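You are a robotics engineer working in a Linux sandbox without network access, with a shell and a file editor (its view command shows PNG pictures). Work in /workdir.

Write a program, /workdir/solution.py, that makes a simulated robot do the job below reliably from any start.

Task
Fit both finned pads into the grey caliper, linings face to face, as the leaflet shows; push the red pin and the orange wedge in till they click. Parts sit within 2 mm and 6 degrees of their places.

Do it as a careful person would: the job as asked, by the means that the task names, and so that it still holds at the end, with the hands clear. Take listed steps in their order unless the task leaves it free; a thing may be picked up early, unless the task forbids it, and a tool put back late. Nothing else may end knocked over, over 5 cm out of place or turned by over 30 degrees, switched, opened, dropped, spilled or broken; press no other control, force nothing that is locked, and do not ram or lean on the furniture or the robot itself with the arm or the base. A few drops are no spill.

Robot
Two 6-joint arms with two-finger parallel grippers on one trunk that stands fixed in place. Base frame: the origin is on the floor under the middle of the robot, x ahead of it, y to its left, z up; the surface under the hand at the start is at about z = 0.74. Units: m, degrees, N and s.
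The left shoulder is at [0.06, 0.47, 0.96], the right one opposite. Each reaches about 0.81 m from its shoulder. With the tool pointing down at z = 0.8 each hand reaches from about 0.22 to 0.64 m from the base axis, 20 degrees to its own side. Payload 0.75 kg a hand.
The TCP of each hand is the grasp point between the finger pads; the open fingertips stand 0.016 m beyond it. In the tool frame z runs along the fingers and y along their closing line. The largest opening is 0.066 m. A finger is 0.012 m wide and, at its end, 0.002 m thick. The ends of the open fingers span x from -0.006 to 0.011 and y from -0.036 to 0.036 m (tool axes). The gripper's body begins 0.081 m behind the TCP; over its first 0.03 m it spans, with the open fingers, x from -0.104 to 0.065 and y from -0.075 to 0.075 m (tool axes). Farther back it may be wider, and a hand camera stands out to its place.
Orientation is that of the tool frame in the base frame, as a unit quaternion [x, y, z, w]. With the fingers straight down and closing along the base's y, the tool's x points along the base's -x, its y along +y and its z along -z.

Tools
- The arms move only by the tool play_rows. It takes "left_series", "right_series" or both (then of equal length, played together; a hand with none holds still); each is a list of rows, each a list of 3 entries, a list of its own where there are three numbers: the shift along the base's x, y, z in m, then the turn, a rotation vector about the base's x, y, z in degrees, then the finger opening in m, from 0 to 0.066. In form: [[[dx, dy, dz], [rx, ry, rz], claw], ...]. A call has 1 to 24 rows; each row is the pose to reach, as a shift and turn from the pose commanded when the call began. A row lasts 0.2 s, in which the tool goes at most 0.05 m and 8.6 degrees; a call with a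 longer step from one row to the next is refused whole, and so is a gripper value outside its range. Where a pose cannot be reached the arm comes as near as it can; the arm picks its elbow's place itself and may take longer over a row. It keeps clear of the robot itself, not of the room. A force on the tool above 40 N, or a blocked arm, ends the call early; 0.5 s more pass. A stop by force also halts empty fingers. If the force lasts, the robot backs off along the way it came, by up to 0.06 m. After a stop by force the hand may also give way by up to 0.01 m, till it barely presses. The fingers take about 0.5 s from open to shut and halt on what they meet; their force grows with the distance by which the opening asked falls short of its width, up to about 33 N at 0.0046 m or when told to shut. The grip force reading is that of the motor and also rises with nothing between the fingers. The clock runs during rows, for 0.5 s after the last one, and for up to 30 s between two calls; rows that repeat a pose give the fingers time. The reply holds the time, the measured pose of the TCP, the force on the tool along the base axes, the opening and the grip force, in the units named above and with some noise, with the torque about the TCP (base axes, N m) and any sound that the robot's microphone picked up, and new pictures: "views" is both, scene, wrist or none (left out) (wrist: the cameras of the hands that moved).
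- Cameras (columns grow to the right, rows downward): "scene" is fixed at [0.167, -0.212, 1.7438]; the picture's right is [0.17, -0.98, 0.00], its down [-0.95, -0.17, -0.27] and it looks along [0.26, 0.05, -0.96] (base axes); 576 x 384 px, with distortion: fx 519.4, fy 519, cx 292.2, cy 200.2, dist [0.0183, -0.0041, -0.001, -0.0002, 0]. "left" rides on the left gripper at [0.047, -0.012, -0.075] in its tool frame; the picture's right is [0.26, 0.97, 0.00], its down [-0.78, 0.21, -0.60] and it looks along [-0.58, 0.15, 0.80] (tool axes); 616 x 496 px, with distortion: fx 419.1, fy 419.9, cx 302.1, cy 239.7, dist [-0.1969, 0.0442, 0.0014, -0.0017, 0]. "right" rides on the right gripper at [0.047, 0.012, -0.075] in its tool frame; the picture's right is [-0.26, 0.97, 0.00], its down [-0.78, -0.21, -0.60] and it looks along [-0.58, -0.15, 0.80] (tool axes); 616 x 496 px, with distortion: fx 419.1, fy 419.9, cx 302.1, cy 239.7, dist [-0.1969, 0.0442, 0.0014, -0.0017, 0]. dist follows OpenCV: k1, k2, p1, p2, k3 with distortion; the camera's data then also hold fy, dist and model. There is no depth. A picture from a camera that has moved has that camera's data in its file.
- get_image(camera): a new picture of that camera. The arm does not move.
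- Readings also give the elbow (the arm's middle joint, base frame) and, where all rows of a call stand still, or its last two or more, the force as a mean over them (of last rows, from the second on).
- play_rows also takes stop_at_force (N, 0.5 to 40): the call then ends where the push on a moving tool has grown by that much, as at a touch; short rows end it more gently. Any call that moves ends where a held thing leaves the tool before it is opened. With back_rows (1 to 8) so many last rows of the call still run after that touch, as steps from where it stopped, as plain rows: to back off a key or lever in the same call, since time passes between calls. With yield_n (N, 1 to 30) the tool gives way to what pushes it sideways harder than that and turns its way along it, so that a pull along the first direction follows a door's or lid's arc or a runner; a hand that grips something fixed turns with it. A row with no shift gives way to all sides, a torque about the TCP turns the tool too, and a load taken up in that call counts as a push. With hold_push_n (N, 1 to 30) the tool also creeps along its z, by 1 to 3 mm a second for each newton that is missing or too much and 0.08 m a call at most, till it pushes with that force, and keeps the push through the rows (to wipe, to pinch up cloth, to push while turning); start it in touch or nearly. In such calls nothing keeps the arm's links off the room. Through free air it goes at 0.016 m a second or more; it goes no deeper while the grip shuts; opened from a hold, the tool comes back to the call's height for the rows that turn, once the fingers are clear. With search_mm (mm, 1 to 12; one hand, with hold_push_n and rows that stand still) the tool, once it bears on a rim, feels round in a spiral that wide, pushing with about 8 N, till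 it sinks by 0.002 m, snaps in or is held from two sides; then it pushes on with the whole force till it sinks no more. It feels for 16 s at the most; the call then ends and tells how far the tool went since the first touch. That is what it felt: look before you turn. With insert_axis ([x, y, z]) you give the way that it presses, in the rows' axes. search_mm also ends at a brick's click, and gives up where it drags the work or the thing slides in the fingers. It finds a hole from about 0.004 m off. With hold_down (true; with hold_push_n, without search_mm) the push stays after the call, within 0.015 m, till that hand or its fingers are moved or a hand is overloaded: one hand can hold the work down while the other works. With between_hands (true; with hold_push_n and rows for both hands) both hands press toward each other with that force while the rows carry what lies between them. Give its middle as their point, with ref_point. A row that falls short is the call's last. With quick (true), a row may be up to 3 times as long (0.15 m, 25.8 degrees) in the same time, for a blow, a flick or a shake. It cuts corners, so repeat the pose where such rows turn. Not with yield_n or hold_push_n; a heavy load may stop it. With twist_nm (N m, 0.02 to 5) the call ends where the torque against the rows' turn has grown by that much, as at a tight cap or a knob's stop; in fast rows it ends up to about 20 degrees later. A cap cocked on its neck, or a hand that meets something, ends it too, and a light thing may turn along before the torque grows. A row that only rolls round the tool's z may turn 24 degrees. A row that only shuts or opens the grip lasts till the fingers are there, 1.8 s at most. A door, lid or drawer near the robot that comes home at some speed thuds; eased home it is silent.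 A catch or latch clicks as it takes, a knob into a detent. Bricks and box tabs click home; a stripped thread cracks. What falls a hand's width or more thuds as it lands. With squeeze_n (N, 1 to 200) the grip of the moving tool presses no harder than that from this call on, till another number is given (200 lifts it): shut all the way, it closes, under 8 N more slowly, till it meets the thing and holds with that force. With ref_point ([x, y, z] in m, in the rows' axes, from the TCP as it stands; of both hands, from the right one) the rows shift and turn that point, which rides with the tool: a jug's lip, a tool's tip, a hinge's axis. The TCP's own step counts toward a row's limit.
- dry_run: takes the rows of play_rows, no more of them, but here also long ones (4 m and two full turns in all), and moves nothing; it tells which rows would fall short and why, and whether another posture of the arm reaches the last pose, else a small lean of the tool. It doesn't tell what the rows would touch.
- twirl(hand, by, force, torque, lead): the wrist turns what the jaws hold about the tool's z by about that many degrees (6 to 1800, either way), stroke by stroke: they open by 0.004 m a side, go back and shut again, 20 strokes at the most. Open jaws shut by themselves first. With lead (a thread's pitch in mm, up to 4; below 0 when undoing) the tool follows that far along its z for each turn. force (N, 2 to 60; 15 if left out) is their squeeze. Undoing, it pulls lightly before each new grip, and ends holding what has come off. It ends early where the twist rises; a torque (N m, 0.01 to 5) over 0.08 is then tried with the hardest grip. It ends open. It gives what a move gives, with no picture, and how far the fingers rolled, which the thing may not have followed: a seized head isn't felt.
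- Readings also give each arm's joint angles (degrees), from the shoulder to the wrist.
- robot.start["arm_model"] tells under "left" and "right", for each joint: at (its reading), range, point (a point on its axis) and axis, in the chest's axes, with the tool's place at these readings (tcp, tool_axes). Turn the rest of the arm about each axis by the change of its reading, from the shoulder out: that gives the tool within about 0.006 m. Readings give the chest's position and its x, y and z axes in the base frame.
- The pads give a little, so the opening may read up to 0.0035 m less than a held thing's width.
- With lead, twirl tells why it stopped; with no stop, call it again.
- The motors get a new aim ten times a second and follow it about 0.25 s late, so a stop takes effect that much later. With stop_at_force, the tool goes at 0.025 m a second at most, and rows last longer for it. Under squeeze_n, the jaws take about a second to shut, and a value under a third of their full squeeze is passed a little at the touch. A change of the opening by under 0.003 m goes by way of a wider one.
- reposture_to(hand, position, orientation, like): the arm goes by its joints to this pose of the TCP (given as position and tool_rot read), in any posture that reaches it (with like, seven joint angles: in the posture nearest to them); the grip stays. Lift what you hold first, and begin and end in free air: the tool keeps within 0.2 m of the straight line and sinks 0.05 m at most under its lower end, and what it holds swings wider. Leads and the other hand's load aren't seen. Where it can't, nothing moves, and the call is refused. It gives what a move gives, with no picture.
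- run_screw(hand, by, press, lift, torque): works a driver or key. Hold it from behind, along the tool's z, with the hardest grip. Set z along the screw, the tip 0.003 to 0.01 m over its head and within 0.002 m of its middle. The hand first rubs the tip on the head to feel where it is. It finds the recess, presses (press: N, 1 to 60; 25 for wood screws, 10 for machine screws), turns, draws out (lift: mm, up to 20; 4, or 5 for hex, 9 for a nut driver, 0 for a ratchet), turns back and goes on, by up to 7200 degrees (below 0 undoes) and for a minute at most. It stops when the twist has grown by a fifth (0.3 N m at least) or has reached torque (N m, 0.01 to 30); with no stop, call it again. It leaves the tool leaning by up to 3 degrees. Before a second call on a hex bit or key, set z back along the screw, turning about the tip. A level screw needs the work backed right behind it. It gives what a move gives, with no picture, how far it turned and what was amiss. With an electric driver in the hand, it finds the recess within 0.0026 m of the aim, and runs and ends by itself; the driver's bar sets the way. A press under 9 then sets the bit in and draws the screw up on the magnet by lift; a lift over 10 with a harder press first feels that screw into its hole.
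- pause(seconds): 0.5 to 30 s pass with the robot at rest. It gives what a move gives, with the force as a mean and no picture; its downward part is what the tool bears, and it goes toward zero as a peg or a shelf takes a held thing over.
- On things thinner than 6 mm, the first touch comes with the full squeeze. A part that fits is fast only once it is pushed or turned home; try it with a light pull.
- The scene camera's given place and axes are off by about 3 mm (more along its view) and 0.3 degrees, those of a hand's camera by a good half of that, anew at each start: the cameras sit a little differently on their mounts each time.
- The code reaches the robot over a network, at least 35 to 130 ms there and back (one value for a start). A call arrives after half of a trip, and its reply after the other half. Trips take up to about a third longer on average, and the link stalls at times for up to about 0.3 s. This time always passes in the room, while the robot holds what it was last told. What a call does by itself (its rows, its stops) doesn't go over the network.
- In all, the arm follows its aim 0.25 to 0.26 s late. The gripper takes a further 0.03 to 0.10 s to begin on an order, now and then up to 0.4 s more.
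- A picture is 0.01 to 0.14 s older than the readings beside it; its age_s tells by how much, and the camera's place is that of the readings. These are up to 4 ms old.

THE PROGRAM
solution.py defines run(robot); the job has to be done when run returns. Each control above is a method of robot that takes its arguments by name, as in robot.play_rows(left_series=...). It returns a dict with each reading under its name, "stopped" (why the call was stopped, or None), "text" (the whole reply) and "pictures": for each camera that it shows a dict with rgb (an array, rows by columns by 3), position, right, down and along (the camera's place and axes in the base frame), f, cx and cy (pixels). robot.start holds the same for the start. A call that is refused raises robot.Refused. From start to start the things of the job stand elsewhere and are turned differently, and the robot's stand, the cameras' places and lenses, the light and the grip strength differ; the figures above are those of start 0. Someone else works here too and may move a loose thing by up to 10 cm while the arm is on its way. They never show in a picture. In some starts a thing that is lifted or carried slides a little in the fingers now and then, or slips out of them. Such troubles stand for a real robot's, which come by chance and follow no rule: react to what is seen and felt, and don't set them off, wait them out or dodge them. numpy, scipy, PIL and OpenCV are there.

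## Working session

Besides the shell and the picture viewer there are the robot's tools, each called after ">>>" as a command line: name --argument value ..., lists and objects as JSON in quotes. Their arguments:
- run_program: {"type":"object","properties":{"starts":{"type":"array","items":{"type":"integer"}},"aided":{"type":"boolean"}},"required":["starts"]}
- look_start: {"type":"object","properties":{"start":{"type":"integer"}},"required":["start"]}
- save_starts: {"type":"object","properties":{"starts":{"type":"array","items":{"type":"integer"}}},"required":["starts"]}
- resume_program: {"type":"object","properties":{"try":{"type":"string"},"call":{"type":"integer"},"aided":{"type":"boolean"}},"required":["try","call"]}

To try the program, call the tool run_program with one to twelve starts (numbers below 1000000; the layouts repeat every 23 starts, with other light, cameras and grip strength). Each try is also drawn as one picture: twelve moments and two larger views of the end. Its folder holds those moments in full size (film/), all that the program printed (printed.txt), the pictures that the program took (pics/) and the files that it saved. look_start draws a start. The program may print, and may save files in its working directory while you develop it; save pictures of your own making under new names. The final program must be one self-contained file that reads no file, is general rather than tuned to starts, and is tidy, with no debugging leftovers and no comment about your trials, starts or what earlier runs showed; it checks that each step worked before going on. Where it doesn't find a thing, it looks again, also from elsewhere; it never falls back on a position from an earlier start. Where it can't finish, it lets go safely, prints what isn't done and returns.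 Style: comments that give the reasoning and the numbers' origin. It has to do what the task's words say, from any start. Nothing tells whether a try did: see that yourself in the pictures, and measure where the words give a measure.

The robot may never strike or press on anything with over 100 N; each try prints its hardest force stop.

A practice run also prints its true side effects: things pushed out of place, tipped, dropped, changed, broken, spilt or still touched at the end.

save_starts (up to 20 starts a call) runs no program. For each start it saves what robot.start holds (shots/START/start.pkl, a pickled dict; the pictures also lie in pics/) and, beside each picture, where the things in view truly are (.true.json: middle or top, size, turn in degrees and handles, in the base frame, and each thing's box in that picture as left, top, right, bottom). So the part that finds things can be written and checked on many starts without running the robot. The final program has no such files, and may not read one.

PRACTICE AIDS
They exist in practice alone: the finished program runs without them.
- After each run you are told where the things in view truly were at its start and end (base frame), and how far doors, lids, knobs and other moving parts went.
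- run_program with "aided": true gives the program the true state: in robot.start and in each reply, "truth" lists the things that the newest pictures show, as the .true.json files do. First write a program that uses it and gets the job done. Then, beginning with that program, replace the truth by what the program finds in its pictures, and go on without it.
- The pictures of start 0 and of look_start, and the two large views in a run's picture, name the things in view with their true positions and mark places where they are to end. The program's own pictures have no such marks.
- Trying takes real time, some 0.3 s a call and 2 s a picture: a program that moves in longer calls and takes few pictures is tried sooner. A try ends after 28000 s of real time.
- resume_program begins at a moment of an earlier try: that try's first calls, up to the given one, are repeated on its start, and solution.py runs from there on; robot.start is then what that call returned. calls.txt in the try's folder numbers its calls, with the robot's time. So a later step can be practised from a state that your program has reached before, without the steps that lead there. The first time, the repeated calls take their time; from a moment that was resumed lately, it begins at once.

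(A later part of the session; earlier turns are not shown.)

View /workdir/v/a.png

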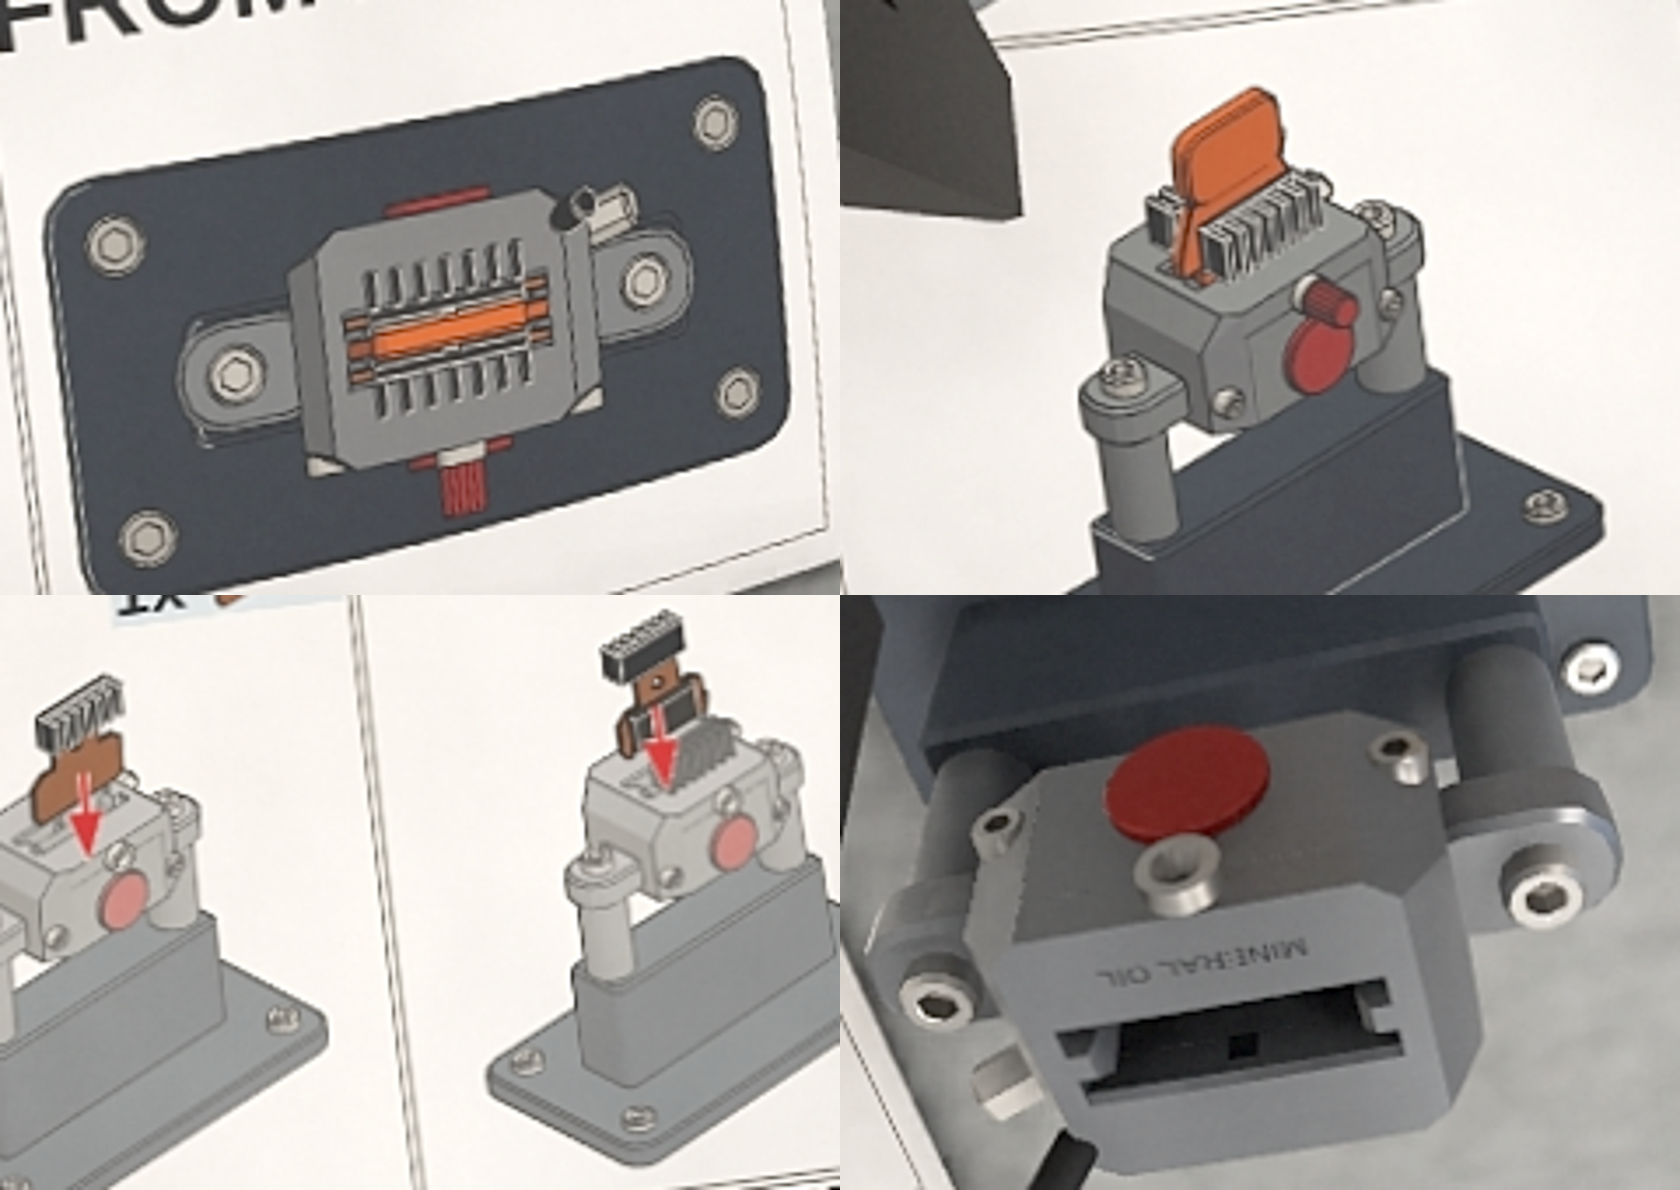

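View /workdir/runs/004_start0/film.png

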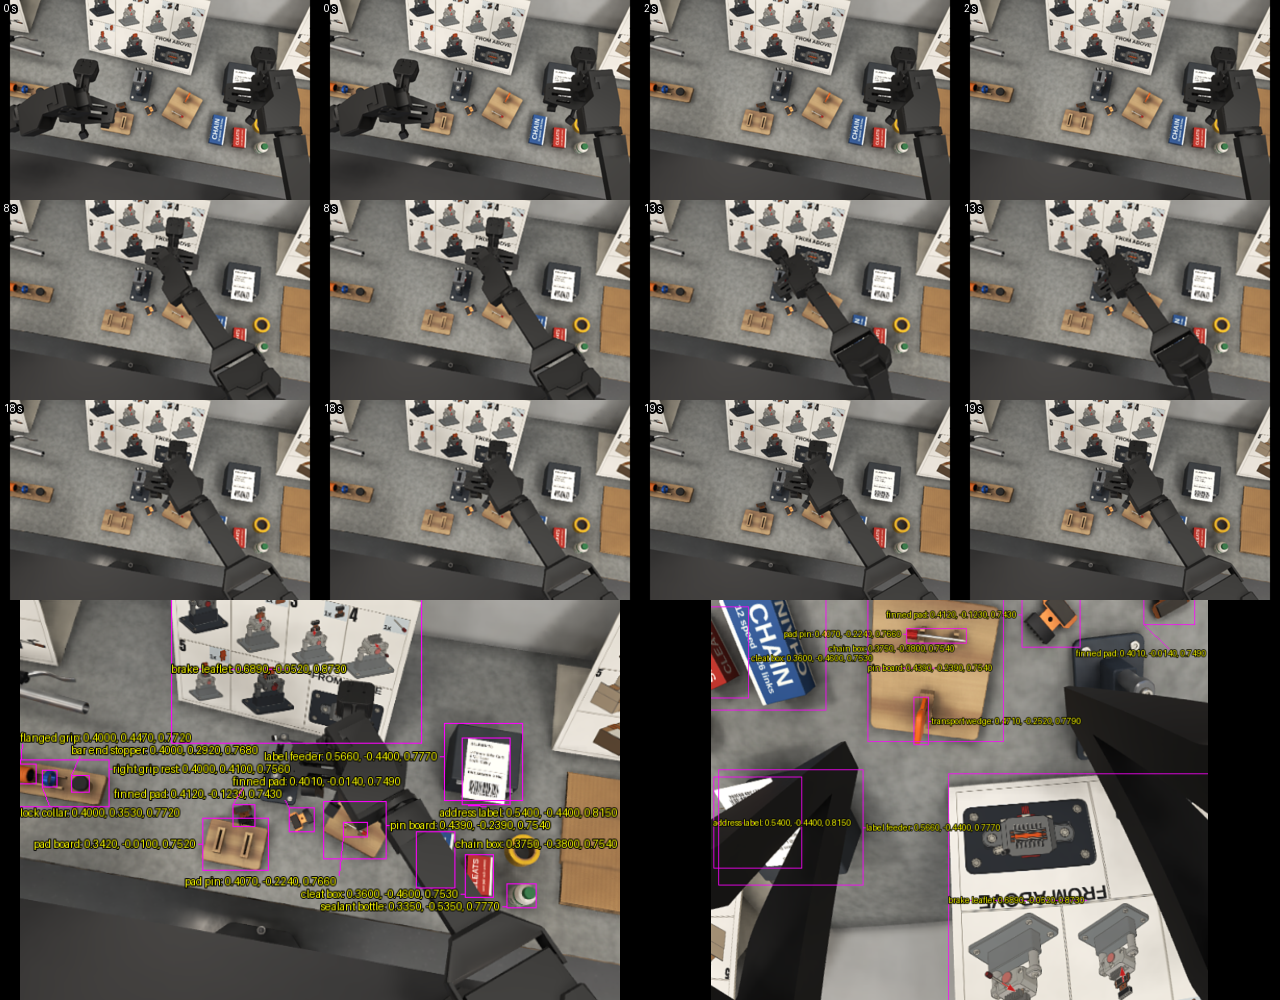

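```bash
cd /workdir; cat > dev/kin0.py <<'E'
import numpy as np, pickle, time, cv2
from scipy.spatial.transform import Rotation as Rot
def unit(v):
    v=np.asarray(v,float); return v/np.linalg.norm(v)
def rx(a):
    c,s=np.cos(np.radians(a)),np.sin(np.radians(a)); return np.array([[1,0,0],[0,c,-s],[0,s,c]])
def ry(a):
    c,s=np.cos(np.radians(a)),np.sin(np.radians(a)); return np.array([[c,0,s],[0,1,0],[-s,0,c]])
def rz(a):
    c,s=np.cos(np.radians(a)),np.sin(np.radians(a)); return np.array([[c,-s,0],[s,c,0],[0,0,1]])
def pose(R=None,p=None):
    T=np.eye(4)
    if R is not None: T[:3,:3]=R
    if p is not None: T[:3,3]=p
    return T
def inv(T): return pose(T[:3,:3].T,-T[:3,:3].T@T[:3,3])
def rotvec(R): return Rot.from_matrix(R[:3,:3]).as_rotvec(degrees=True)
def turn(v): return Rot.from_rotvec(v,degrees=True).as_matrix()
SH={'left':np.array([60.,470,960]),'right':np.array([60.,-470,960])}
UP=np.hypot(60,300); UA=np.degrees(np.arctan2(60,300))
LO=np.array([-175,-104,2,-175,-105,-175.]); HI=np.array([175,70,178,175,126,175.])
def fk(n,q):
    R=rz(q[0])@ry(q[1]); p=SH[n]+R@[60,0,300]
    R=R@ry(q[2]); p=p+R[:,2]*300
    R=R@rz(q[3])@ry(q[4])@rz(q[5]); return pose(R,p+R[:,2]*199.7)
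def ik(n,T,flip=False):
    w=T[:3,3]-199.7*T[:3,2]-SH[n]; r=np.hypot(w[0],w[1]); d2=w@w
    c=(d2-UP**2-300**2)/(2*UP*300)
    if abs(c)>1: return None
    e=np.arccos(c); q1=np.degrees(np.arctan2(w[1],w[0]))
    a=np.degrees(np.arctan2(r,w[2])-np.arctan2(300*np.sin(e),UP+300*c))
    q2=a-UA; q3=np.degrees(e)+UA
    M=(rz(q1)@ry(q2+q3)).T@T[:3,:3]; s=-1 if flip else 1
    return np.array([q1,q2,q3,*np.degrees([np.arctan2(s*M[1,2],s*M[0,2]),s*np.arccos(np.clip(M[2,2],-1,1)),np.arctan2(s*M[2,1],-s*M[2,0])])])
def readq(d,n):
    q=np.array(d[n+'_joint angles'])[[0,1,3,4,5,6]]
    return q*([-1,1,1,-1,1,-1] if n=='left' else 1)
def readT(d,n): return pose(Rot.from_quat(d[n+'_tool_rot']).as_matrix(),1000*np.array(d[n+'_position']))
def camT(pic):
    u,_,vt=np.linalg.svd(np.array([pic['right'],pic['down'],pic['along']]).T)
    return pose(u@vt,1000*np.array(pic['position']))
def jac(n,q):
    T=fk(n,q); J=np.zeros((6,6))
    for i in range(6):
        d=q.copy(); d[i]+=1e-3; U=fk(n,d)
        J[:3,i]=(U[:3,3]-T[:3,3])*1e3; J[3:,i]=rotvec(U[:3,:3]@T[:3,:3].T)*1e3
    return J
def bestq(d,n):
    q=readq(d,n); T=readT(d,n); F=fk(n,q); J=jac(n,q)
    A=np.vstack([J[:3]/0.05,J[3:]/0.04,np.eye(6)/0.03]); b=np.r_[(T[:3,3]-F[:3,3])/0.05,rotvec(T[:3,:3]@F[:3,:3].T)/0.04,np.zeros(6)]
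    return q+np.linalg.lstsq(A,b,rcond=None)[0]
LOG=[]
class Arm:
    def __init__(s,robot,name):
        s.r=robot; s.n=name; s.read(robot.start); s.cq=s.q.copy(); s.claw=66
        sg=1 if name=='left' else -1
        s.C=pose(np.array([[.2566*sg,-.7747,-.578],[.9665,.2065*sg,.1524*sg],[.0012*sg,-.5977,.8017]]),[47,-12.3*sg,-75.5])
        u,_,vt=np.linalg.svd(s.C[:3,:3]); s.C[:3,:3]=u@vt
    def read(s,d):
        s.last=d; s.q=bestq(d,s.n); s.T=fk(s.n,s.q)
    def play(s,qs,tag='',**kw):
        T0=fk(s.n,s.cq); rows=[]
        for q in qs:
            T=fk(s.n,q); rows.append([((T[:3,3]-T0[:3,3])/1000).tolist(),rotvec(T[:3,:3]@T0[:3,:3].T).tolist(),s.claw/1000])
        d=s.r.play_rows(**{s.n+'_series':rows},**kw); s.cq=np.array(qs[-1]); s.read(d)
        LOG.append(dict(tag=tag,n=s.n,cq=s.cq.copy(),d=d))
        if d['stopped']: print('STOP',d['text'])
        return d
    def goq(s,q,claw=None,v=40,w=7.5,hold=0,tag='',**kw):
        if claw is not None: s.claw=claw
        q0=s.cq.copy(); Ts=[fk(s.n,q0+(q-q0)*t) for t in np.linspace(0,1,11)]
        m=max(max(np.linalg.norm(a[:3,3]-b[:3,3])/v,np.linalg.norm(rotvec(a@inv(b)))/w) for a,b in zip(Ts,Ts[1:]))
        n=int(max(1,np.ceil(m*10))); qs=[q0+(q-q0)*k/n for k in range(1,n+1)]+[q]*hold
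        while len(qs)>24:
            s.play(qs[:20]); qs=qs[20:]
        return s.play(qs,tag,**kw)
    def go(s,T,**kw):
        q=ik(s.n,T)
        if q is None or (q<LO).any() or (q>HI).any(): print('unreach',T[:3,3],q); return None
        return s.goq(q,**kw)
    def lookat(s,target,direction,dist,down):
        z=unit(direction); x=unit(np.cross(down,z)); y=np.cross(z,x)
        return pose(np.array([x,y,z]).T,np.asarray(target)-z*dist)@inv(s.C)
def tool(p,yaw=0,pitch=0,roll=0): return pose(rz(yaw)@ry(180-pitch)@rz(roll),p)
def save(): pickle.dump(LOG,open('log.pkl','wb'))
E
cat > dev/e2.py <<'E'
def run(robot):
    L=Arm(robot,'left'); R=Arm(robot,'right')
    LOG.append(dict(tag='start',d=robot.start))
    for a in (L,R): a.play([a.cq]*2,'null')
    L.go(tool([300,300,1000]))
    R.go(tool([430,-130,900],60,20))
    q0=R.cq.copy()
    for sg in ([1,1,1,1,1,1],[1,-1,1,-1,1,-1]):
        for k in list(range(0,10))+list(range(10,-10,-1))+list(range(-10,1)):
            R.play([q0+np.array(sg)*0.2*k],'ramp')
    R.play([q0+2],'step')
    for k in range(6): R.play([q0+2],'hold')
    R.play([q0-2],'step')
    for k in range(6): R.play([q0-2],'hold')
    rng=np.random.default_rng(0)
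    for a,sg in ((R,1),(L,-1)):
      for k in range(14):
        T=tool([rng.uniform(300,450),sg*rng.uniform(-300,-50),rng.uniform(920,980)],sg*rng.uniform(0,90),rng.uniform(-10,45),rng.uniform(-60,60))
        if a.go(T,tag='rand') is None: continue
        q0=a.cq.copy()
        for j in range(3):
            s=rng.choice([-1,1],6)
            a.goq(q0+s*1.5,tag='pm',v=15); a.goq(q0-s*1.5,tag='pm',v=15)
      a.go(tool([300,-sg*300,1000]))
    save()
E
cat dev/kin0.py dev/e2.py > solution.py
python3 - <<'E'
import sys; sys.path.insert(0,'dev')
from kin0 import *
np.set_printoptions(precision=3,suppress=True,linewidth=150)
for s in range(8):
    d=pickle.load(open(f'shots/{s}/start.pkl','rb'))
    for n in ('left','right'):
        m=d['arm_model'][n]; q=np.array(m['at'])[[0,1,3,4,5,6]]*([-1,1,1,-1,1,-1] if n=='left' else 1)
        T=fk(n,q); C=inv(T)@camT(d['pictures'][n]); p=d['pictures'][n]
        print(s,n,T[:3,3]-1000*np.array(m['tcp'])-[0,0,960],T[:3,3]-readT(d,n)[:3,3],C[:3,3],rotvec(C),p['f'],p['cx'],p['cy'],p['dist'][:2],p['rgb'].shape)
E
```

```text
0 left [ 0.026 -0.37  -0.313] [-0.174 -0.57  -0.213] [ 48.19  -11.551 -75.759] [-31.264 -24.055  72.329] 419.1 302.1 239.7 [-0.197  0.044] (496, 616, 3)
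0 right [0.391 0.141 0.099] [0.491 0.341 0.199] [ 46.881  12.361 -75.348] [-25.762 -33.461 100.805] 419.1 302.1 239.7 [-0.197  0.044] (496, 616, 3)
1 left [ 0.167 -0.378 -0.005] [ 0.367 -0.378 -0.105] [ 46.82  -12.96  -75.681] [-31.221 -24.068  72.321] 419.1 302.1 239.7 [-0.197  0.044] (496, 616, 3)
1 right [ 0.139  0.279 -0.076] [-0.061  0.279 -0.176] [ 48.041  12.655 -75.666] [-25.757 -33.495 100.772] 419.1 302.1 239.7 [-0.197  0.044] (496, 616, 3)
2 left [ 0.183 -0.309 -0.143] [ 0.283 -0.209 -0.243] [ 48.656 -11.756 -75.88 ] [-31.259 -23.963  72.431] 419.1 302.1 239.7 [-0.197  0.044] (496, 616, 3)
2 right [ 0.232  0.235 -0.06 ] [0.232 0.235 0.14 ] [ 46.57   12.18  -75.389] [-25.785 -33.353 100.865] 419.1 302.1 239.7 [-0.197  0.044] (496, 616, 3)
3 left [ 0.182 -0.264 -0.229] [ 0.182 -0.164 -0.229] [ 46.532 -11.494 -75.967] [-31.202 -24.087  72.386] 419.1 302.1 239.7 [-0.197  0.044] (496, 616, 3)
3 right [ 0.192  0.329 -0.017] [0.192 0.429 0.083] [ 47.817  11.54  -75.363] [-25.763 -33.489 100.822] 419.1 302.1 239.7 [-0.197  0.044] (496, 616, 3)
4 left [ 0.125 -0.352 -0.014] [-0.075 -0.452  0.086] [ 48.596 -11.992 -75.883] [-31.124 -24.064  72.424] 419.1 302.1 239.7 [-0.197  0.044] (496, 616, 3)
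4 right [ 0.106  0.336 -0.08 ] [ 0.306  0.436 -0.08 ] [ 46.393  12.41  -75.354] [-25.671 -33.493 100.882] 419.1 302.1 239.7 [-0.197  0.044] (496, 616, 3)
5 left [ 0.039 -0.347 -0.134] [-0.061 -0.447 -0.034] [ 48.479 -12.18  -75.854] [-31.199 -23.923  72.346] 419.1 302.1 239.7 [-0.197  0.044] (496, 616, 3)
5 right [0.212 0.336 0.037] [ 0.112  0.436 -0.063] [ 46.583  12.516 -75.345] [-25.702 -33.337 100.793] 419.1 302.1 239.7 [-0.197  0.044] (496, 616, 3)
6 left [ 0.286 -0.189 -0.038] [ 0.286 -0.289  0.062] [ 46.598 -12.629 -75.55 ] [-31.178 -23.816  72.425] 419.1 302.1 239.7 [-0.197  0.044] (496, 616, 3)
6 right [ 0.16   0.316 -0.111] [ 0.26   0.516 -0.011] [ 48.2    12.09  -75.403] [-25.682 -33.209 100.883] 419.1 302.1 239.7 [-0.197  0.044] (496, 616, 3)
7 left [ 0.149 -0.314 -0.146] [ 0.149 -0.214 -0.146] [ 46.349 -11.958 -75.764] [-31.104 -23.943  72.393] 419.1 302.1 239.7 [-0.197  0.044] (496, 616, 3)
7 right [ 0.26   0.293 -0.039] [ 0.46   0.293 -0.039] [ 48.111  12.074 -75.477] [-25.617 -33.373 100.837] 419.1 302.1 239.7 [-0.197  0.044] (496, 616, 3)
```

>>> run_program --starts '[0,1,2]'

```text
start 0: the program crashed; ended at 82 s after 94 calls; force stops 0; side effects: none; picture: runs/005_start0/film.png
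truly, at the start (base frame, m): finned pad middle [0.412, -0.123, 0.743], turned -56.0 degrees; finned pad middle [0.401, -0.014, 0.749], turned 179.0 degrees; pad pin middle [0.407, -0.224, 0.766], turned -5.0 degrees; transport wedge middle [0.471, -0.252, 0.779], turned -109.0 degrees; address label middle [0.54, -0.44, 0.815], turned -90.0 degrees; chain box middle [0.375, -0.38, 0.754], turned -2.0 degrees; pad board middle [0.342, -0.01, 0.752], turned -91.0 degrees; cleat box middle [0.36, -0.46, 0.753], turned 3.0 degrees; sealant bottle middle [0.335, -0.535, 0.777], turned -90.0 degrees; rim tape roll middle [0.42, -0.535, 0.753], turned -90.0 degrees; label feeder middle [0.566, -0.44, 0.777], turned -90.0 degrees; pin board middle [0.439, -0.239, 0.754], turned -109.0 degrees; bar end stopper middle [0.4, 0.292, 0.768], turned -90.0 degrees; shipping carton left bottom flap middle [0.378, -0.685, 0.748], turned to 0.0 degrees (shut 90.0, open 0.0); shipping carton left wall middle [0.465, -0.685, 0.748], turned to 2.0 degrees (shut 90.0, open 0.0)
truly, at the end (base frame, m): finned pad middle [0.412, -0.123, 0.743], turned -56.0 degrees; finned pad middle [0.401, -0.014, 0.749], turned 179.0 degrees; pad pin middle [0.407, -0.224, 0.766], turned -5.0 degrees; transport wedge middle [0.471, -0.252, 0.779], turned -109.0 degrees; pin board middle [0.439, -0.239, 0.754], turned -109.0 degrees; pad board middle [0.342, -0.01, 0.752], turned -91.0 degrees; bar end stopper middle [0.4, 0.292, 0.768], turned -90.0 degrees; lock collar middle [0.4, 0.353, 0.772], turned 2.0 degrees; chain box middle [0.375, -0.38, 0.754], turned -2.0 degrees; flanged grip middle [0.4, 0.447, 0.772], turned -3.0 degrees; brake leaflet middle [0.689, -0.052, 0.873], turned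 -95.0 degrees; right grip rest middle [0.4, 0.41, 0.756], turned -90.0 degrees; address label middle [0.54, -0.44, 0.815], turned -90.0 degrees; cleat box middle [0.36, -0.46, 0.753], turned 3.0 degrees; label feeder middle [0.566, -0.44, 0.777], turned -90.0 degrees; sealant bottle middle [0.335, -0.535, 0.777], turned -90.0 degrees
truly, parts that move: shipping carton left bottom flap turns from 90 (shut) to 0 (open) degrees: 0 at the start, 0 to 0 on the way, 0 at the end; shipping carton left wall turns from 90 (shut) to 0 (open) degrees: 2 at the start, 2 to 2 on the way, 2 at the end
Traceback (most recent call last):
  File "solution.py", line 98, in run
    R.play([q0-2],'step')
    ~~~~~~^^^^^^^^^^^^^^^
  File "solution.py", line 65, in play
    d=s.r.play_rows(**{s.n+'_series':rows},**kw); s.cq=np.array(qs[-1]); s.read(d)
Refused: row 1 steps farther than a row can; nothing moved

start 1: the program crashed; ended at 80 s after 94 calls; force stops 0; side effects: none; picture: runs/005_start1/film.png
truly, at the start (base frame, m): finned pad middle [0.497, 0.204, 0.743], turned 157.0 degrees; finned pad middle [0.359, 0.049, 0.743], turned 180.0 degrees; pad pin middle [0.293, -0.063, 0.766], turned 22.0 degrees; transport wedge middle [0.363, -0.058, 0.779], turned -82.0 degrees; pad board middle [0.313, 0.12, 0.752], turned -120.0 degrees; pin board middle [0.328, -0.062, 0.754], turned -82.0 degrees; chain box middle [0.325, -0.23, 0.754], turned -2.0 degrees; address label middle [0.49, -0.29, 0.815], turned -90.0 degrees; cleat box middle [0.31, -0.31, 0.753], turned 3.0 degrees; label feeder middle [0.516, -0.29, 0.777], turned -90.0 degrees; sealant bottle middle [0.285, -0.385, 0.777], turned -90.0 degrees; rim tape roll middle [0.37, -0.385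, 0.753], turned -90.0 degrees; brake leaflet middle [0.662, 0.183, 0.873], turned -91.0 degrees; bar end stopper middle [0.35, 0.442, 0.768], turned -90.0 degrees
truly, at the end (base frame, m): finned pad middle [0.497, 0.204, 0.743], turned 157.0 degrees; finned pad middle [0.359, 0.049, 0.743], turned 180.0 degrees; pad pin middle [0.293, -0.063, 0.766], turned 22.0 degrees; transport wedge middle [0.363, -0.058, 0.779], turned -82.0 degrees; pin board middle [0.328, -0.062, 0.754], turned -82.0 degrees; chain box middle [0.325, -0.23, 0.754], turned -2.0 degrees; address label middle [0.49, -0.29, 0.815], turned -90.0 degrees; label feeder middle [0.516, -0.29, 0.777], turned -90.0 degrees; cleat box middle [0.31, -0.31, 0.753], turned 3.0 degrees; bar end stopper middle [0.35, 0.442, 0.768], turned -90.0 degrees; rim tape roll middle [0.37, -0.385, 0.753], turned -90.0 degrees; pad board middle [0.313, 0.12, 0.752], turned -120.0 degrees; sealant bottle middle [0.285, -0.385, 0.777], turned -90.0 degrees; lock collar middle [0.35, 0.504, 0.772], turned 2.0 degrees; right grip rest middle [0.35, 0.56, 0.756], turned -90.0 degrees; flanged grip middle [0.35, 0.597, 0.772], turned -3.0 degrees
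Traceback (most recent call last):
  File "solution.py", line 98, in run
    R.play([q0-2],'step')
    ~~~~~~^^^^^^^^^^^^^^^
  File "solution.py", line 65, in play
    d=s.r.play_rows(**{s.n+'_series':rows},**kw); s.cq=np.array(qs[-1]); s.read(d)
Refused: row 1 steps farther than a row can; nothing moved

start 2: the program crashed; ended at 75 s after 94 calls; force stops 0; side effects: none; picture: runs/005_start2/film.png
truly, at the start (base frame, m): finned pad middle [0.312, 0.078, 0.743], turned -24.0 degrees; finned pad middle [0.401, 0.208, 0.751], turned -118.0 degrees; pad pin middle [0.389, -0.174, 0.766], turned -22.0 degrees; transport wedge middle [0.443, -0.219, 0.779], turned -126.0 degrees; pin board middle [0.415, -0.198, 0.754], turned -126.0 degrees; chain box middle [0.325, -0.33, 0.754], turned -2.0 degrees; address label middle [0.49, -0.39, 0.815], turned -90.0 degrees; pad board middle [0.39, 0.14, 0.752], turned -81.0 degrees; label feeder middle [0.516, -0.39, 0.777], turned -90.0 degrees; cleat box middle [0.31, -0.41, 0.753], turned 3.0 degrees; bar end stopper middle [0.35, 0.342, 0.768], turned -90.0 degrees; sealant bottle middle [0.285, -0.485, 0.777], turned -90.0 degrees; lock collar middle [0.35, 0.403, 0.772], turned 2.0 degrees; rim tape roll middle [0.37, -0.485, 0.753], turned -90.0 degrees; brake leaflet middle [0.66, 0.051, 0.873], turned -83.0 degrees; right grip rest middle [0.35, 0.46, 0.756], turned -90.0 degrees
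truly, at the end (base frame, m): finned pad middle [0.312, 0.078, 0.743], turned -24.0 degrees; finned pad middle [0.401, 0.208, 0.751], turned -118.0 degrees; pad pin middle [0.389, -0.174, 0.766], turned -22.0 degrees; pin board middle [0.415, -0.198, 0.754], turned -126.0 degrees; bar end stopper middle [0.35, 0.342, 0.768], turned -90.0 degrees; chain box middle [0.325, -0.33, 0.754], turned -2.0 degrees; lock collar middle [0.35, 0.403, 0.772], turned 2.0 degrees; address label middle [0.49, -0.39, 0.815], turned -90.0 degrees; pad board middle [0.39, 0.14, 0.752], turned -81.0 degrees; label feeder middle [0.516, -0.39, 0.777], turned -90.0 degrees; right grip rest middle [0.35, 0.46, 0.756], turned -90.0 degrees; flanged grip middle [0.35, 0.497, 0.772], turned -3.0 degrees; brake leaflet middle [0.66, 0.051, 0.873], turned -83.0 degrees
Traceback (most recent call last):
  File "solution.py", line 98, in run
    R.play([q0-2],'step')
    ~~~~~~^^^^^^^^^^^^^^^
  File "solution.py", line 65, in play
    d=s.r.play_rows(**{s.n+'_series':rows},**kw); s.cq=np.array(qs[-1]); s.read(d)
Refused: row 1 steps farther than a row can; nothing moved
```

```bash
ls /workdir/runs
```

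```text
003_start15
004_start0
005_start0
005_start1
005_start2
```

```bash
cd /workdir; sed -i "s/R.play(\[q0-2\],'step')/R.goq(q0-2,tag='step')/" dev/e2.py; cat dev/kin0.py dev/e2.py > solution.py
python3 - <<'E'
import sys; sys.path.insert(0,'dev')
from kin0 import *
np.set_printoptions(precision=3,suppress=True,linewidth=150)
for tag,n,d,last in pickle.load(open('runs/004_start0/log.pkl','rb')):
    q=bestq(last,n); T=fk(n,q); C=inv(T)@camT(d['pictures'][n])
    print(q-readq(last,n),C[:3,3],rotvec(C),d['pictures'][n]['age_s'])
E
```

```text
[-0.027 -0.033  0.035 -0.051  0.028  0.049] [ 46.619  12.766 -75.433] [-25.833 -33.239 100.841] 0.02
[-0.017 -0.098  0.01   0.008  0.036  0.033] [ 46.827  12.283 -74.674] [-25.971 -33.559 100.649] 0.034
[ 0.025 -0.011  0.011  0.017 -0.007  0.008] [ 46.305  11.981 -74.885] [-25.897 -33.424 100.763] 0.026
[ 0.035 -0.015  0.039  0.018  0.037  0.004] [ 46.443  12.713 -74.736] [-25.798 -33.444 100.834] 0.03
[ 0.016 -0.02   0.092 -0.006  0.06   0.023] [ 46.451  12.114 -75.54 ] [-25.828 -33.217 100.798] 0.022
[-0.021 -0.057  0.039  0.012  0.013 -0.002] [ 47.029  11.432 -75.383] [-25.748 -33.498 100.717] 0.046
[-0.033 -0.031  0.072  0.021  0.072  0.029] [ 47.443  11.656 -75.702] [-25.68  -33.466 100.581] 0.047
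```

>>> run_program --starts '[0,1]'

```text
start 0: the program ran to its end; ended at 356 s after 298 calls; force stops 0; side effects: none; picture: runs/006_start0/film.png
truly, at the start (base frame, m): finned pad middle [0.412, -0.123, 0.743], turned -56.0 degrees; finned pad middle [0.401, -0.014, 0.749], turned 179.0 degrees; pad pin middle [0.407, -0.224, 0.766], turned -5.0 degrees; transport wedge middle [0.471, -0.252, 0.779], turned -109.0 degrees; address label middle [0.54, -0.44, 0.815], turned -90.0 degrees; chain box middle [0.375, -0.38, 0.754], turned -2.0 degrees; pad board middle [0.342, -0.01, 0.752], turned -91.0 degrees; cleat box middle [0.36, -0.46, 0.753], turned 3.0 degrees; sealant bottle middle [0.335, -0.535, 0.777], turned -90.0 degrees; rim tape roll middle [0.42, -0.535, 0.753], turned -90.0 degrees; label feeder middle [0.566, -0.44, 0.777], turned -90.0 degrees; pin board middle [0.439, -0.239, 0.754], turned -109.0 degrees; bar end stopper middle [0.4, 0.292, 0.768], turned -90.0 degrees; shipping carton left bottom flap middle [0.378, -0.685, 0.748], turned to 0.0 degrees (shut 90.0, open 0.0); shipping carton left wall middle [0.465, -0.685, 0.748], turned to 2.0 degrees (shut 90.0, open 0.0)
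truly, at the end (base frame, m): finned pad middle [0.412, -0.123, 0.743], turned -56.0 degrees; finned pad middle [0.401, -0.014, 0.749], turned 179.0 degrees; pad pin middle [0.407, -0.224, 0.766], turned -5.0 degrees; transport wedge middle [0.471, -0.252, 0.779], turned -109.0 degrees; bar end stopper middle [0.4, 0.292, 0.768], turned -90.0 degrees; lock collar middle [0.4, 0.353, 0.772], turned 2.0 degrees; chain box middle [0.375, -0.38, 0.754], turned -2.0 degrees; flanged grip middle [0.4, 0.447, 0.772], turned -3.0 degrees; pin board middle [0.439, -0.239, 0.754], turned -109.0 degrees; right grip rest middle [0.4, 0.41, 0.756], turned -90.0 degrees; cleat box middle [0.36, -0.46, 0.753], turned 3.0 degrees; sealant bottle middle [0.335, -0.535, 0.777], turned -90.0 degrees; address label middle [0.54, -0.44, 0.815], turned -90.0 degrees; rim tape roll middle [0.42, -0.535, 0.753], turned -90.0 degrees; label feeder middle [0.566, -0.44, 0.777], turned -90.0 degrees; pad board middle [0.342, -0.01, 0.752], turned -91.0 degrees
truly, parts that move: shipping carton left bottom flap turns from 90 (shut) to 0 (open) degrees: 0 at the start, 0 to 0 on the way, 0 at the end; shipping carton left wall turns from 90 (shut) to 0 (open) degrees: 2 at the start, 2 to 2 on the way, 2 at the end

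start 1: the program ran to its end; ended at 349 s after 298 calls; force stops 0; side effects: none; picture: runs/006_start1/film.png
truly, at the start (base frame, m): finned pad middle [0.497, 0.204, 0.743], turned 157.0 degrees; finned pad middle [0.359, 0.049, 0.743], turned 180.0 degrees; pad pin middle [0.293, -0.063, 0.766], turned 22.0 degrees; transport wedge middle [0.363, -0.058, 0.779], turned -82.0 degrees; pad board middle [0.313, 0.12, 0.752], turned -120.0 degrees; pin board middle [0.328, -0.062, 0.754], turned -82.0 degrees; chain box middle [0.325, -0.23, 0.754], turned -2.0 degrees; address label middle [0.49, -0.29, 0.815], turned -90.0 degrees; cleat box middle [0.31, -0.31, 0.753], turned 3.0 degrees; label feeder middle [0.516, -0.29, 0.777], turned -90.0 degrees; sealant bottle middle [0.285, -0.385, 0.777], turned -90.0 degrees; rim tape roll middle [0.37, -0.385, 0.753], turned -90.0 degrees; brake leaflet middle [0.662, 0.183, 0.873], turned -91.0 degrees; bar end stopper middle [0.35, 0.442, 0.768], turned -90.0 degrees
truly, at the end (base frame, m): finned pad middle [0.497, 0.204, 0.743], turned 157.0 degrees; finned pad middle [0.359, 0.049, 0.743], turned 180.0 degrees; pad pin middle [0.293, -0.063, 0.766], turned 22.0 degrees; transport wedge middle [0.363, -0.058, 0.779], turned -82.0 degrees; sealant bottle middle [0.285, -0.385, 0.777], turned -90.0 degrees; cleat box middle [0.31, -0.31, 0.753], turned 3.0 degrees; chain box middle [0.325, -0.23, 0.754], turned -2.0 degrees; address label middle [0.49, -0.29, 0.815], turned -90.0 degrees; rim tape roll middle [0.37, -0.385, 0.753], turned -90.0 degrees; bar end stopper middle [0.35, 0.442, 0.768], turned -90.0 degrees; pad board middle [0.313, 0.12, 0.752], turned -120.0 degrees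; lock collar middle [0.35, 0.504, 0.772], turned 2.0 degrees; label feeder middle [0.516, -0.29, 0.777], turned -90.0 degrees; shipping carton left bottom flap middle [0.328, -0.535, 0.748], turned to 0.0 degrees (shut 90.0, open 0.0); pin board middle [0.328, -0.062, 0.754], turned -82.0 degrees; shipping carton left wall middle [0.415, -0.535, 0.748], turned to 2.0 degrees (shut 90.0, open 0.0)
truly, parts that move: shipping carton left wall turns from 90 (shut) to 0 (open) degrees: 2 at the start, 2 to 2 on the way, 2 at the end; shipping carton left bottom flap turns from 90 (shut) to 0 (open) degrees: 0 at the start, 0 to 0 on the way, 0 at the end; shipping carton left top flap turns from 90 (shut) to 0 (open) degrees: 0 at the start, 0 to 0 on the way, 0 at the end; shipping carton front bottom flap turns from 90 (shut) to 0 (open) degrees: 0 at the start, 0 to 0 on the way, 0 at the end
```

```bash
cd /workdir; python3 -c "import matplotlib" ; cat > plot.py <<'E'
import numpy as np, cv2
COL=[(255,0,0),(0,0,255),(0,150,0),(200,0,200),(0,160,200),(120,120,0),(0,0,0)]
def panel(series,title='',w=500,h=330,line=True):
    im=np.full((h,w,3),255,np.uint8)
    X=np.concatenate([np.ravel(s[0]) for s in series]);Y=np.concatenate([np.ravel(s[1]) for s in series])
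    x0,x1,y0,y1=X.min(),X.max()+1e-9,Y.min(),Y.max()+1e-9
    f=lambda x,y:(int(50+(x-x0)/(x1-x0)*(w-60)),int(h-25-(y-y0)/(y1-y0)*(h-45)))
    def ticks(a,b):
        s=10**np.floor(np.log10((b-a)/2)); s=s*(5 if (b-a)/s>16 else 2 if (b-a)/s>8 else 1); return np.arange(np.ceil(a/s)*s,b,s)
    for t in ticks(x0,x1): cv2.line(im,f(t,y0),f(t,y1),(220,220,220)); cv2.putText(im,'%.4g'%round(t,6),(f(t,y0)[0]-10,h-8),0,0.4,(0,0,0))
    for t in ticks(y0,y1): cv2.line(im,f(x0,t),f(x1,t),(220,220,220)); cv2.putText(im,'%.4g'%round(t,6),(3,f(x0,t)[1]+4),0,0.4,(0,0,0))
    for k,s in enumerate(series):
        P=[f(x,y) for x,y in zip(s[0],s[1])]
        for p in P: cv2.circle(im,p,2,COL[k%7],-1)
        if line: cv2.polylines(im,[np.array(P)],False,COL[k%7])
    cv2.putText(im,title,(55,14),0,0.5,(0,0,0)); return im
def grid(ps,cols,out):
    h=max(p.shape[0] for p in ps);w=max(p.shape[1] for p in ps)
    im=np.zeros((h*((len(ps)+cols-1)//cols),w*cols,3),np.uint8)
    for k,p in enumerate(ps): im[k//cols*h:k//cols*h+p.shape[0],k%cols*w:k%cols*w+p.shape[1]]=p
    cv2.imwrite(out,im[...,::-1])
E
python3 - <<'E'
import sys; sys.path.insert(0,'dev')
from kin0 import *
from plot import *
np.set_printoptions(precision=2,suppress=True,linewidth=150)
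ps=[]
Ls=[pickle.load(open(f'runs/006_start{s}/log.pkl','rb')) for s in (0,1)]
for j in range(6):
    S=[]
    for L in Ls:
        r=[e for e in L if e['tag']=='ramp']; C=np.array([e['cq'] for e in r]); Q=np.array([bestq(e['d'],'right') for e in r])
        S.append((C[:,j]-C[0,j],Q[:,j]-C[0,j]))
    ps.append(panel(S,f'j{j}'))
for j in range(6):
    S=[]
    for L in Ls:
      for n in ('right','left'):
        r=[e for e in L if e['tag']=='pm' and e['n']==n]; C=np.array([e['cq'] for e in r]); Q=np.array([bestq(e['d'],n) for e in r])
        rr=np.array([np.linalg.norm((fk(n,q)@[0,0,-150,1])[:2]-SH[n][:2]) for q in Q])
        S.append((rr,(Q-C)[:,j]))
    ps.append(panel(S,f'j{j} err vs reach',line=False))
grid(ps,3,'v/a.png')
for e in Ls[0]:
    if e['tag'] in('null','step','hold'): print(e['tag'],e['d']['t'],bestq(e['d'],e['n'])-e['cq'],e['d'][e['n']+'_position'],e['d'][e['n']+'_wrist_force'])
E
```

```text
null 1.0 [ 0.    0.01  0.01 -0.   -0.    0.  ] [0.2906, 0.0029, 1.0546] [3.0, -8.0, 5.2]
null 2.0 [ 0.    0.01  0.01 -0.   -0.01  0.  ] [0.3783, -0.3929, 1.0632] [2.0, 0.9, 2.7]
step 77.5 [-0.4  -0.48  0.26  0.74 -0.45 -1.08] [0.4008, -0.1271, 0.874] [3.4, 2.2, 3.5]
hold 78.3 [-0.35 -0.5   0.57  0.83 -0.46 -1.09] [0.399, -0.1277, 0.8726] [4.0, 2.7, 4.2]
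hold 79.2 [-0.33 -0.49  0.6   0.82 -0.46 -1.08] [0.3988, -0.1278, 0.8723] [3.6, 2.7, 3.7]
hold 80.0 [-0.32 -0.51  0.66  0.82 -0.49 -1.08] [0.3985, -0.1279, 0.8721] [3.4, 1.8, 3.1]
hold 80.8 [-0.31 -0.49  0.66  0.82 -0.46 -1.04] [0.3984, -0.1279, 0.872] [3.2, 1.7, 3.2]
hold 81.6 [-0.31 -0.49  0.69  0.82 -0.46 -1.04] [0.3982, -0.128, 0.8718] [2.7, 1.5, 2.8]
hold 82.5 [-0.3  -0.47  0.69  0.84 -0.44 -1.08] [0.3981, -0.128, 0.8716] [0.9, 1.2, 2.7]
step 83.7 [ 0.04  1.93  0.88  1.02  0.31 -0.48] [0.4523, -0.1382, 0.9089] [0.2, 0.3, -7.7]
hold 84.5 [ 0.02  1.86  0.87  1.04  0.24 -0.56] [0.4527, -0.1381, 0.9097] [-0.1, 0.2, -6.8]
hold 85.3 [ 0.01  1.84  0.82  1.05  0.23 -0.58] [0.453, -0.138, 0.9102] [1.0, 0.0, -6.6]
hold 86.2 [-0.02  1.8   0.76  1.01  0.24 -0.58] [0.4535, -0.138, 0.9109] [1.3, 1.0, -5.1]
hold 87.0 [-0.09  1.8   0.72  1.03  0.25 -0.68] [0.454, -0.1384, 0.9112] [1.8, 1.0, -5.8]
hold 87.8 [-0.09  1.77  0.67  1.    0.23 -0.77] [0.4543, -0.1382, 0.9117] [0.1, 1.2, -6.0]
hold 88.6 [-0.09  1.76  0.63  1.    0.23 -0.77] [0.4545, -0.138, 0.9121] [1.9, 2.0, -4.8]Traceback (most recent call last):
  File "<string>", line 1, in <module>
    import matplotlib
ModuleNotFoundError: No module named 'matplotlib'
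```

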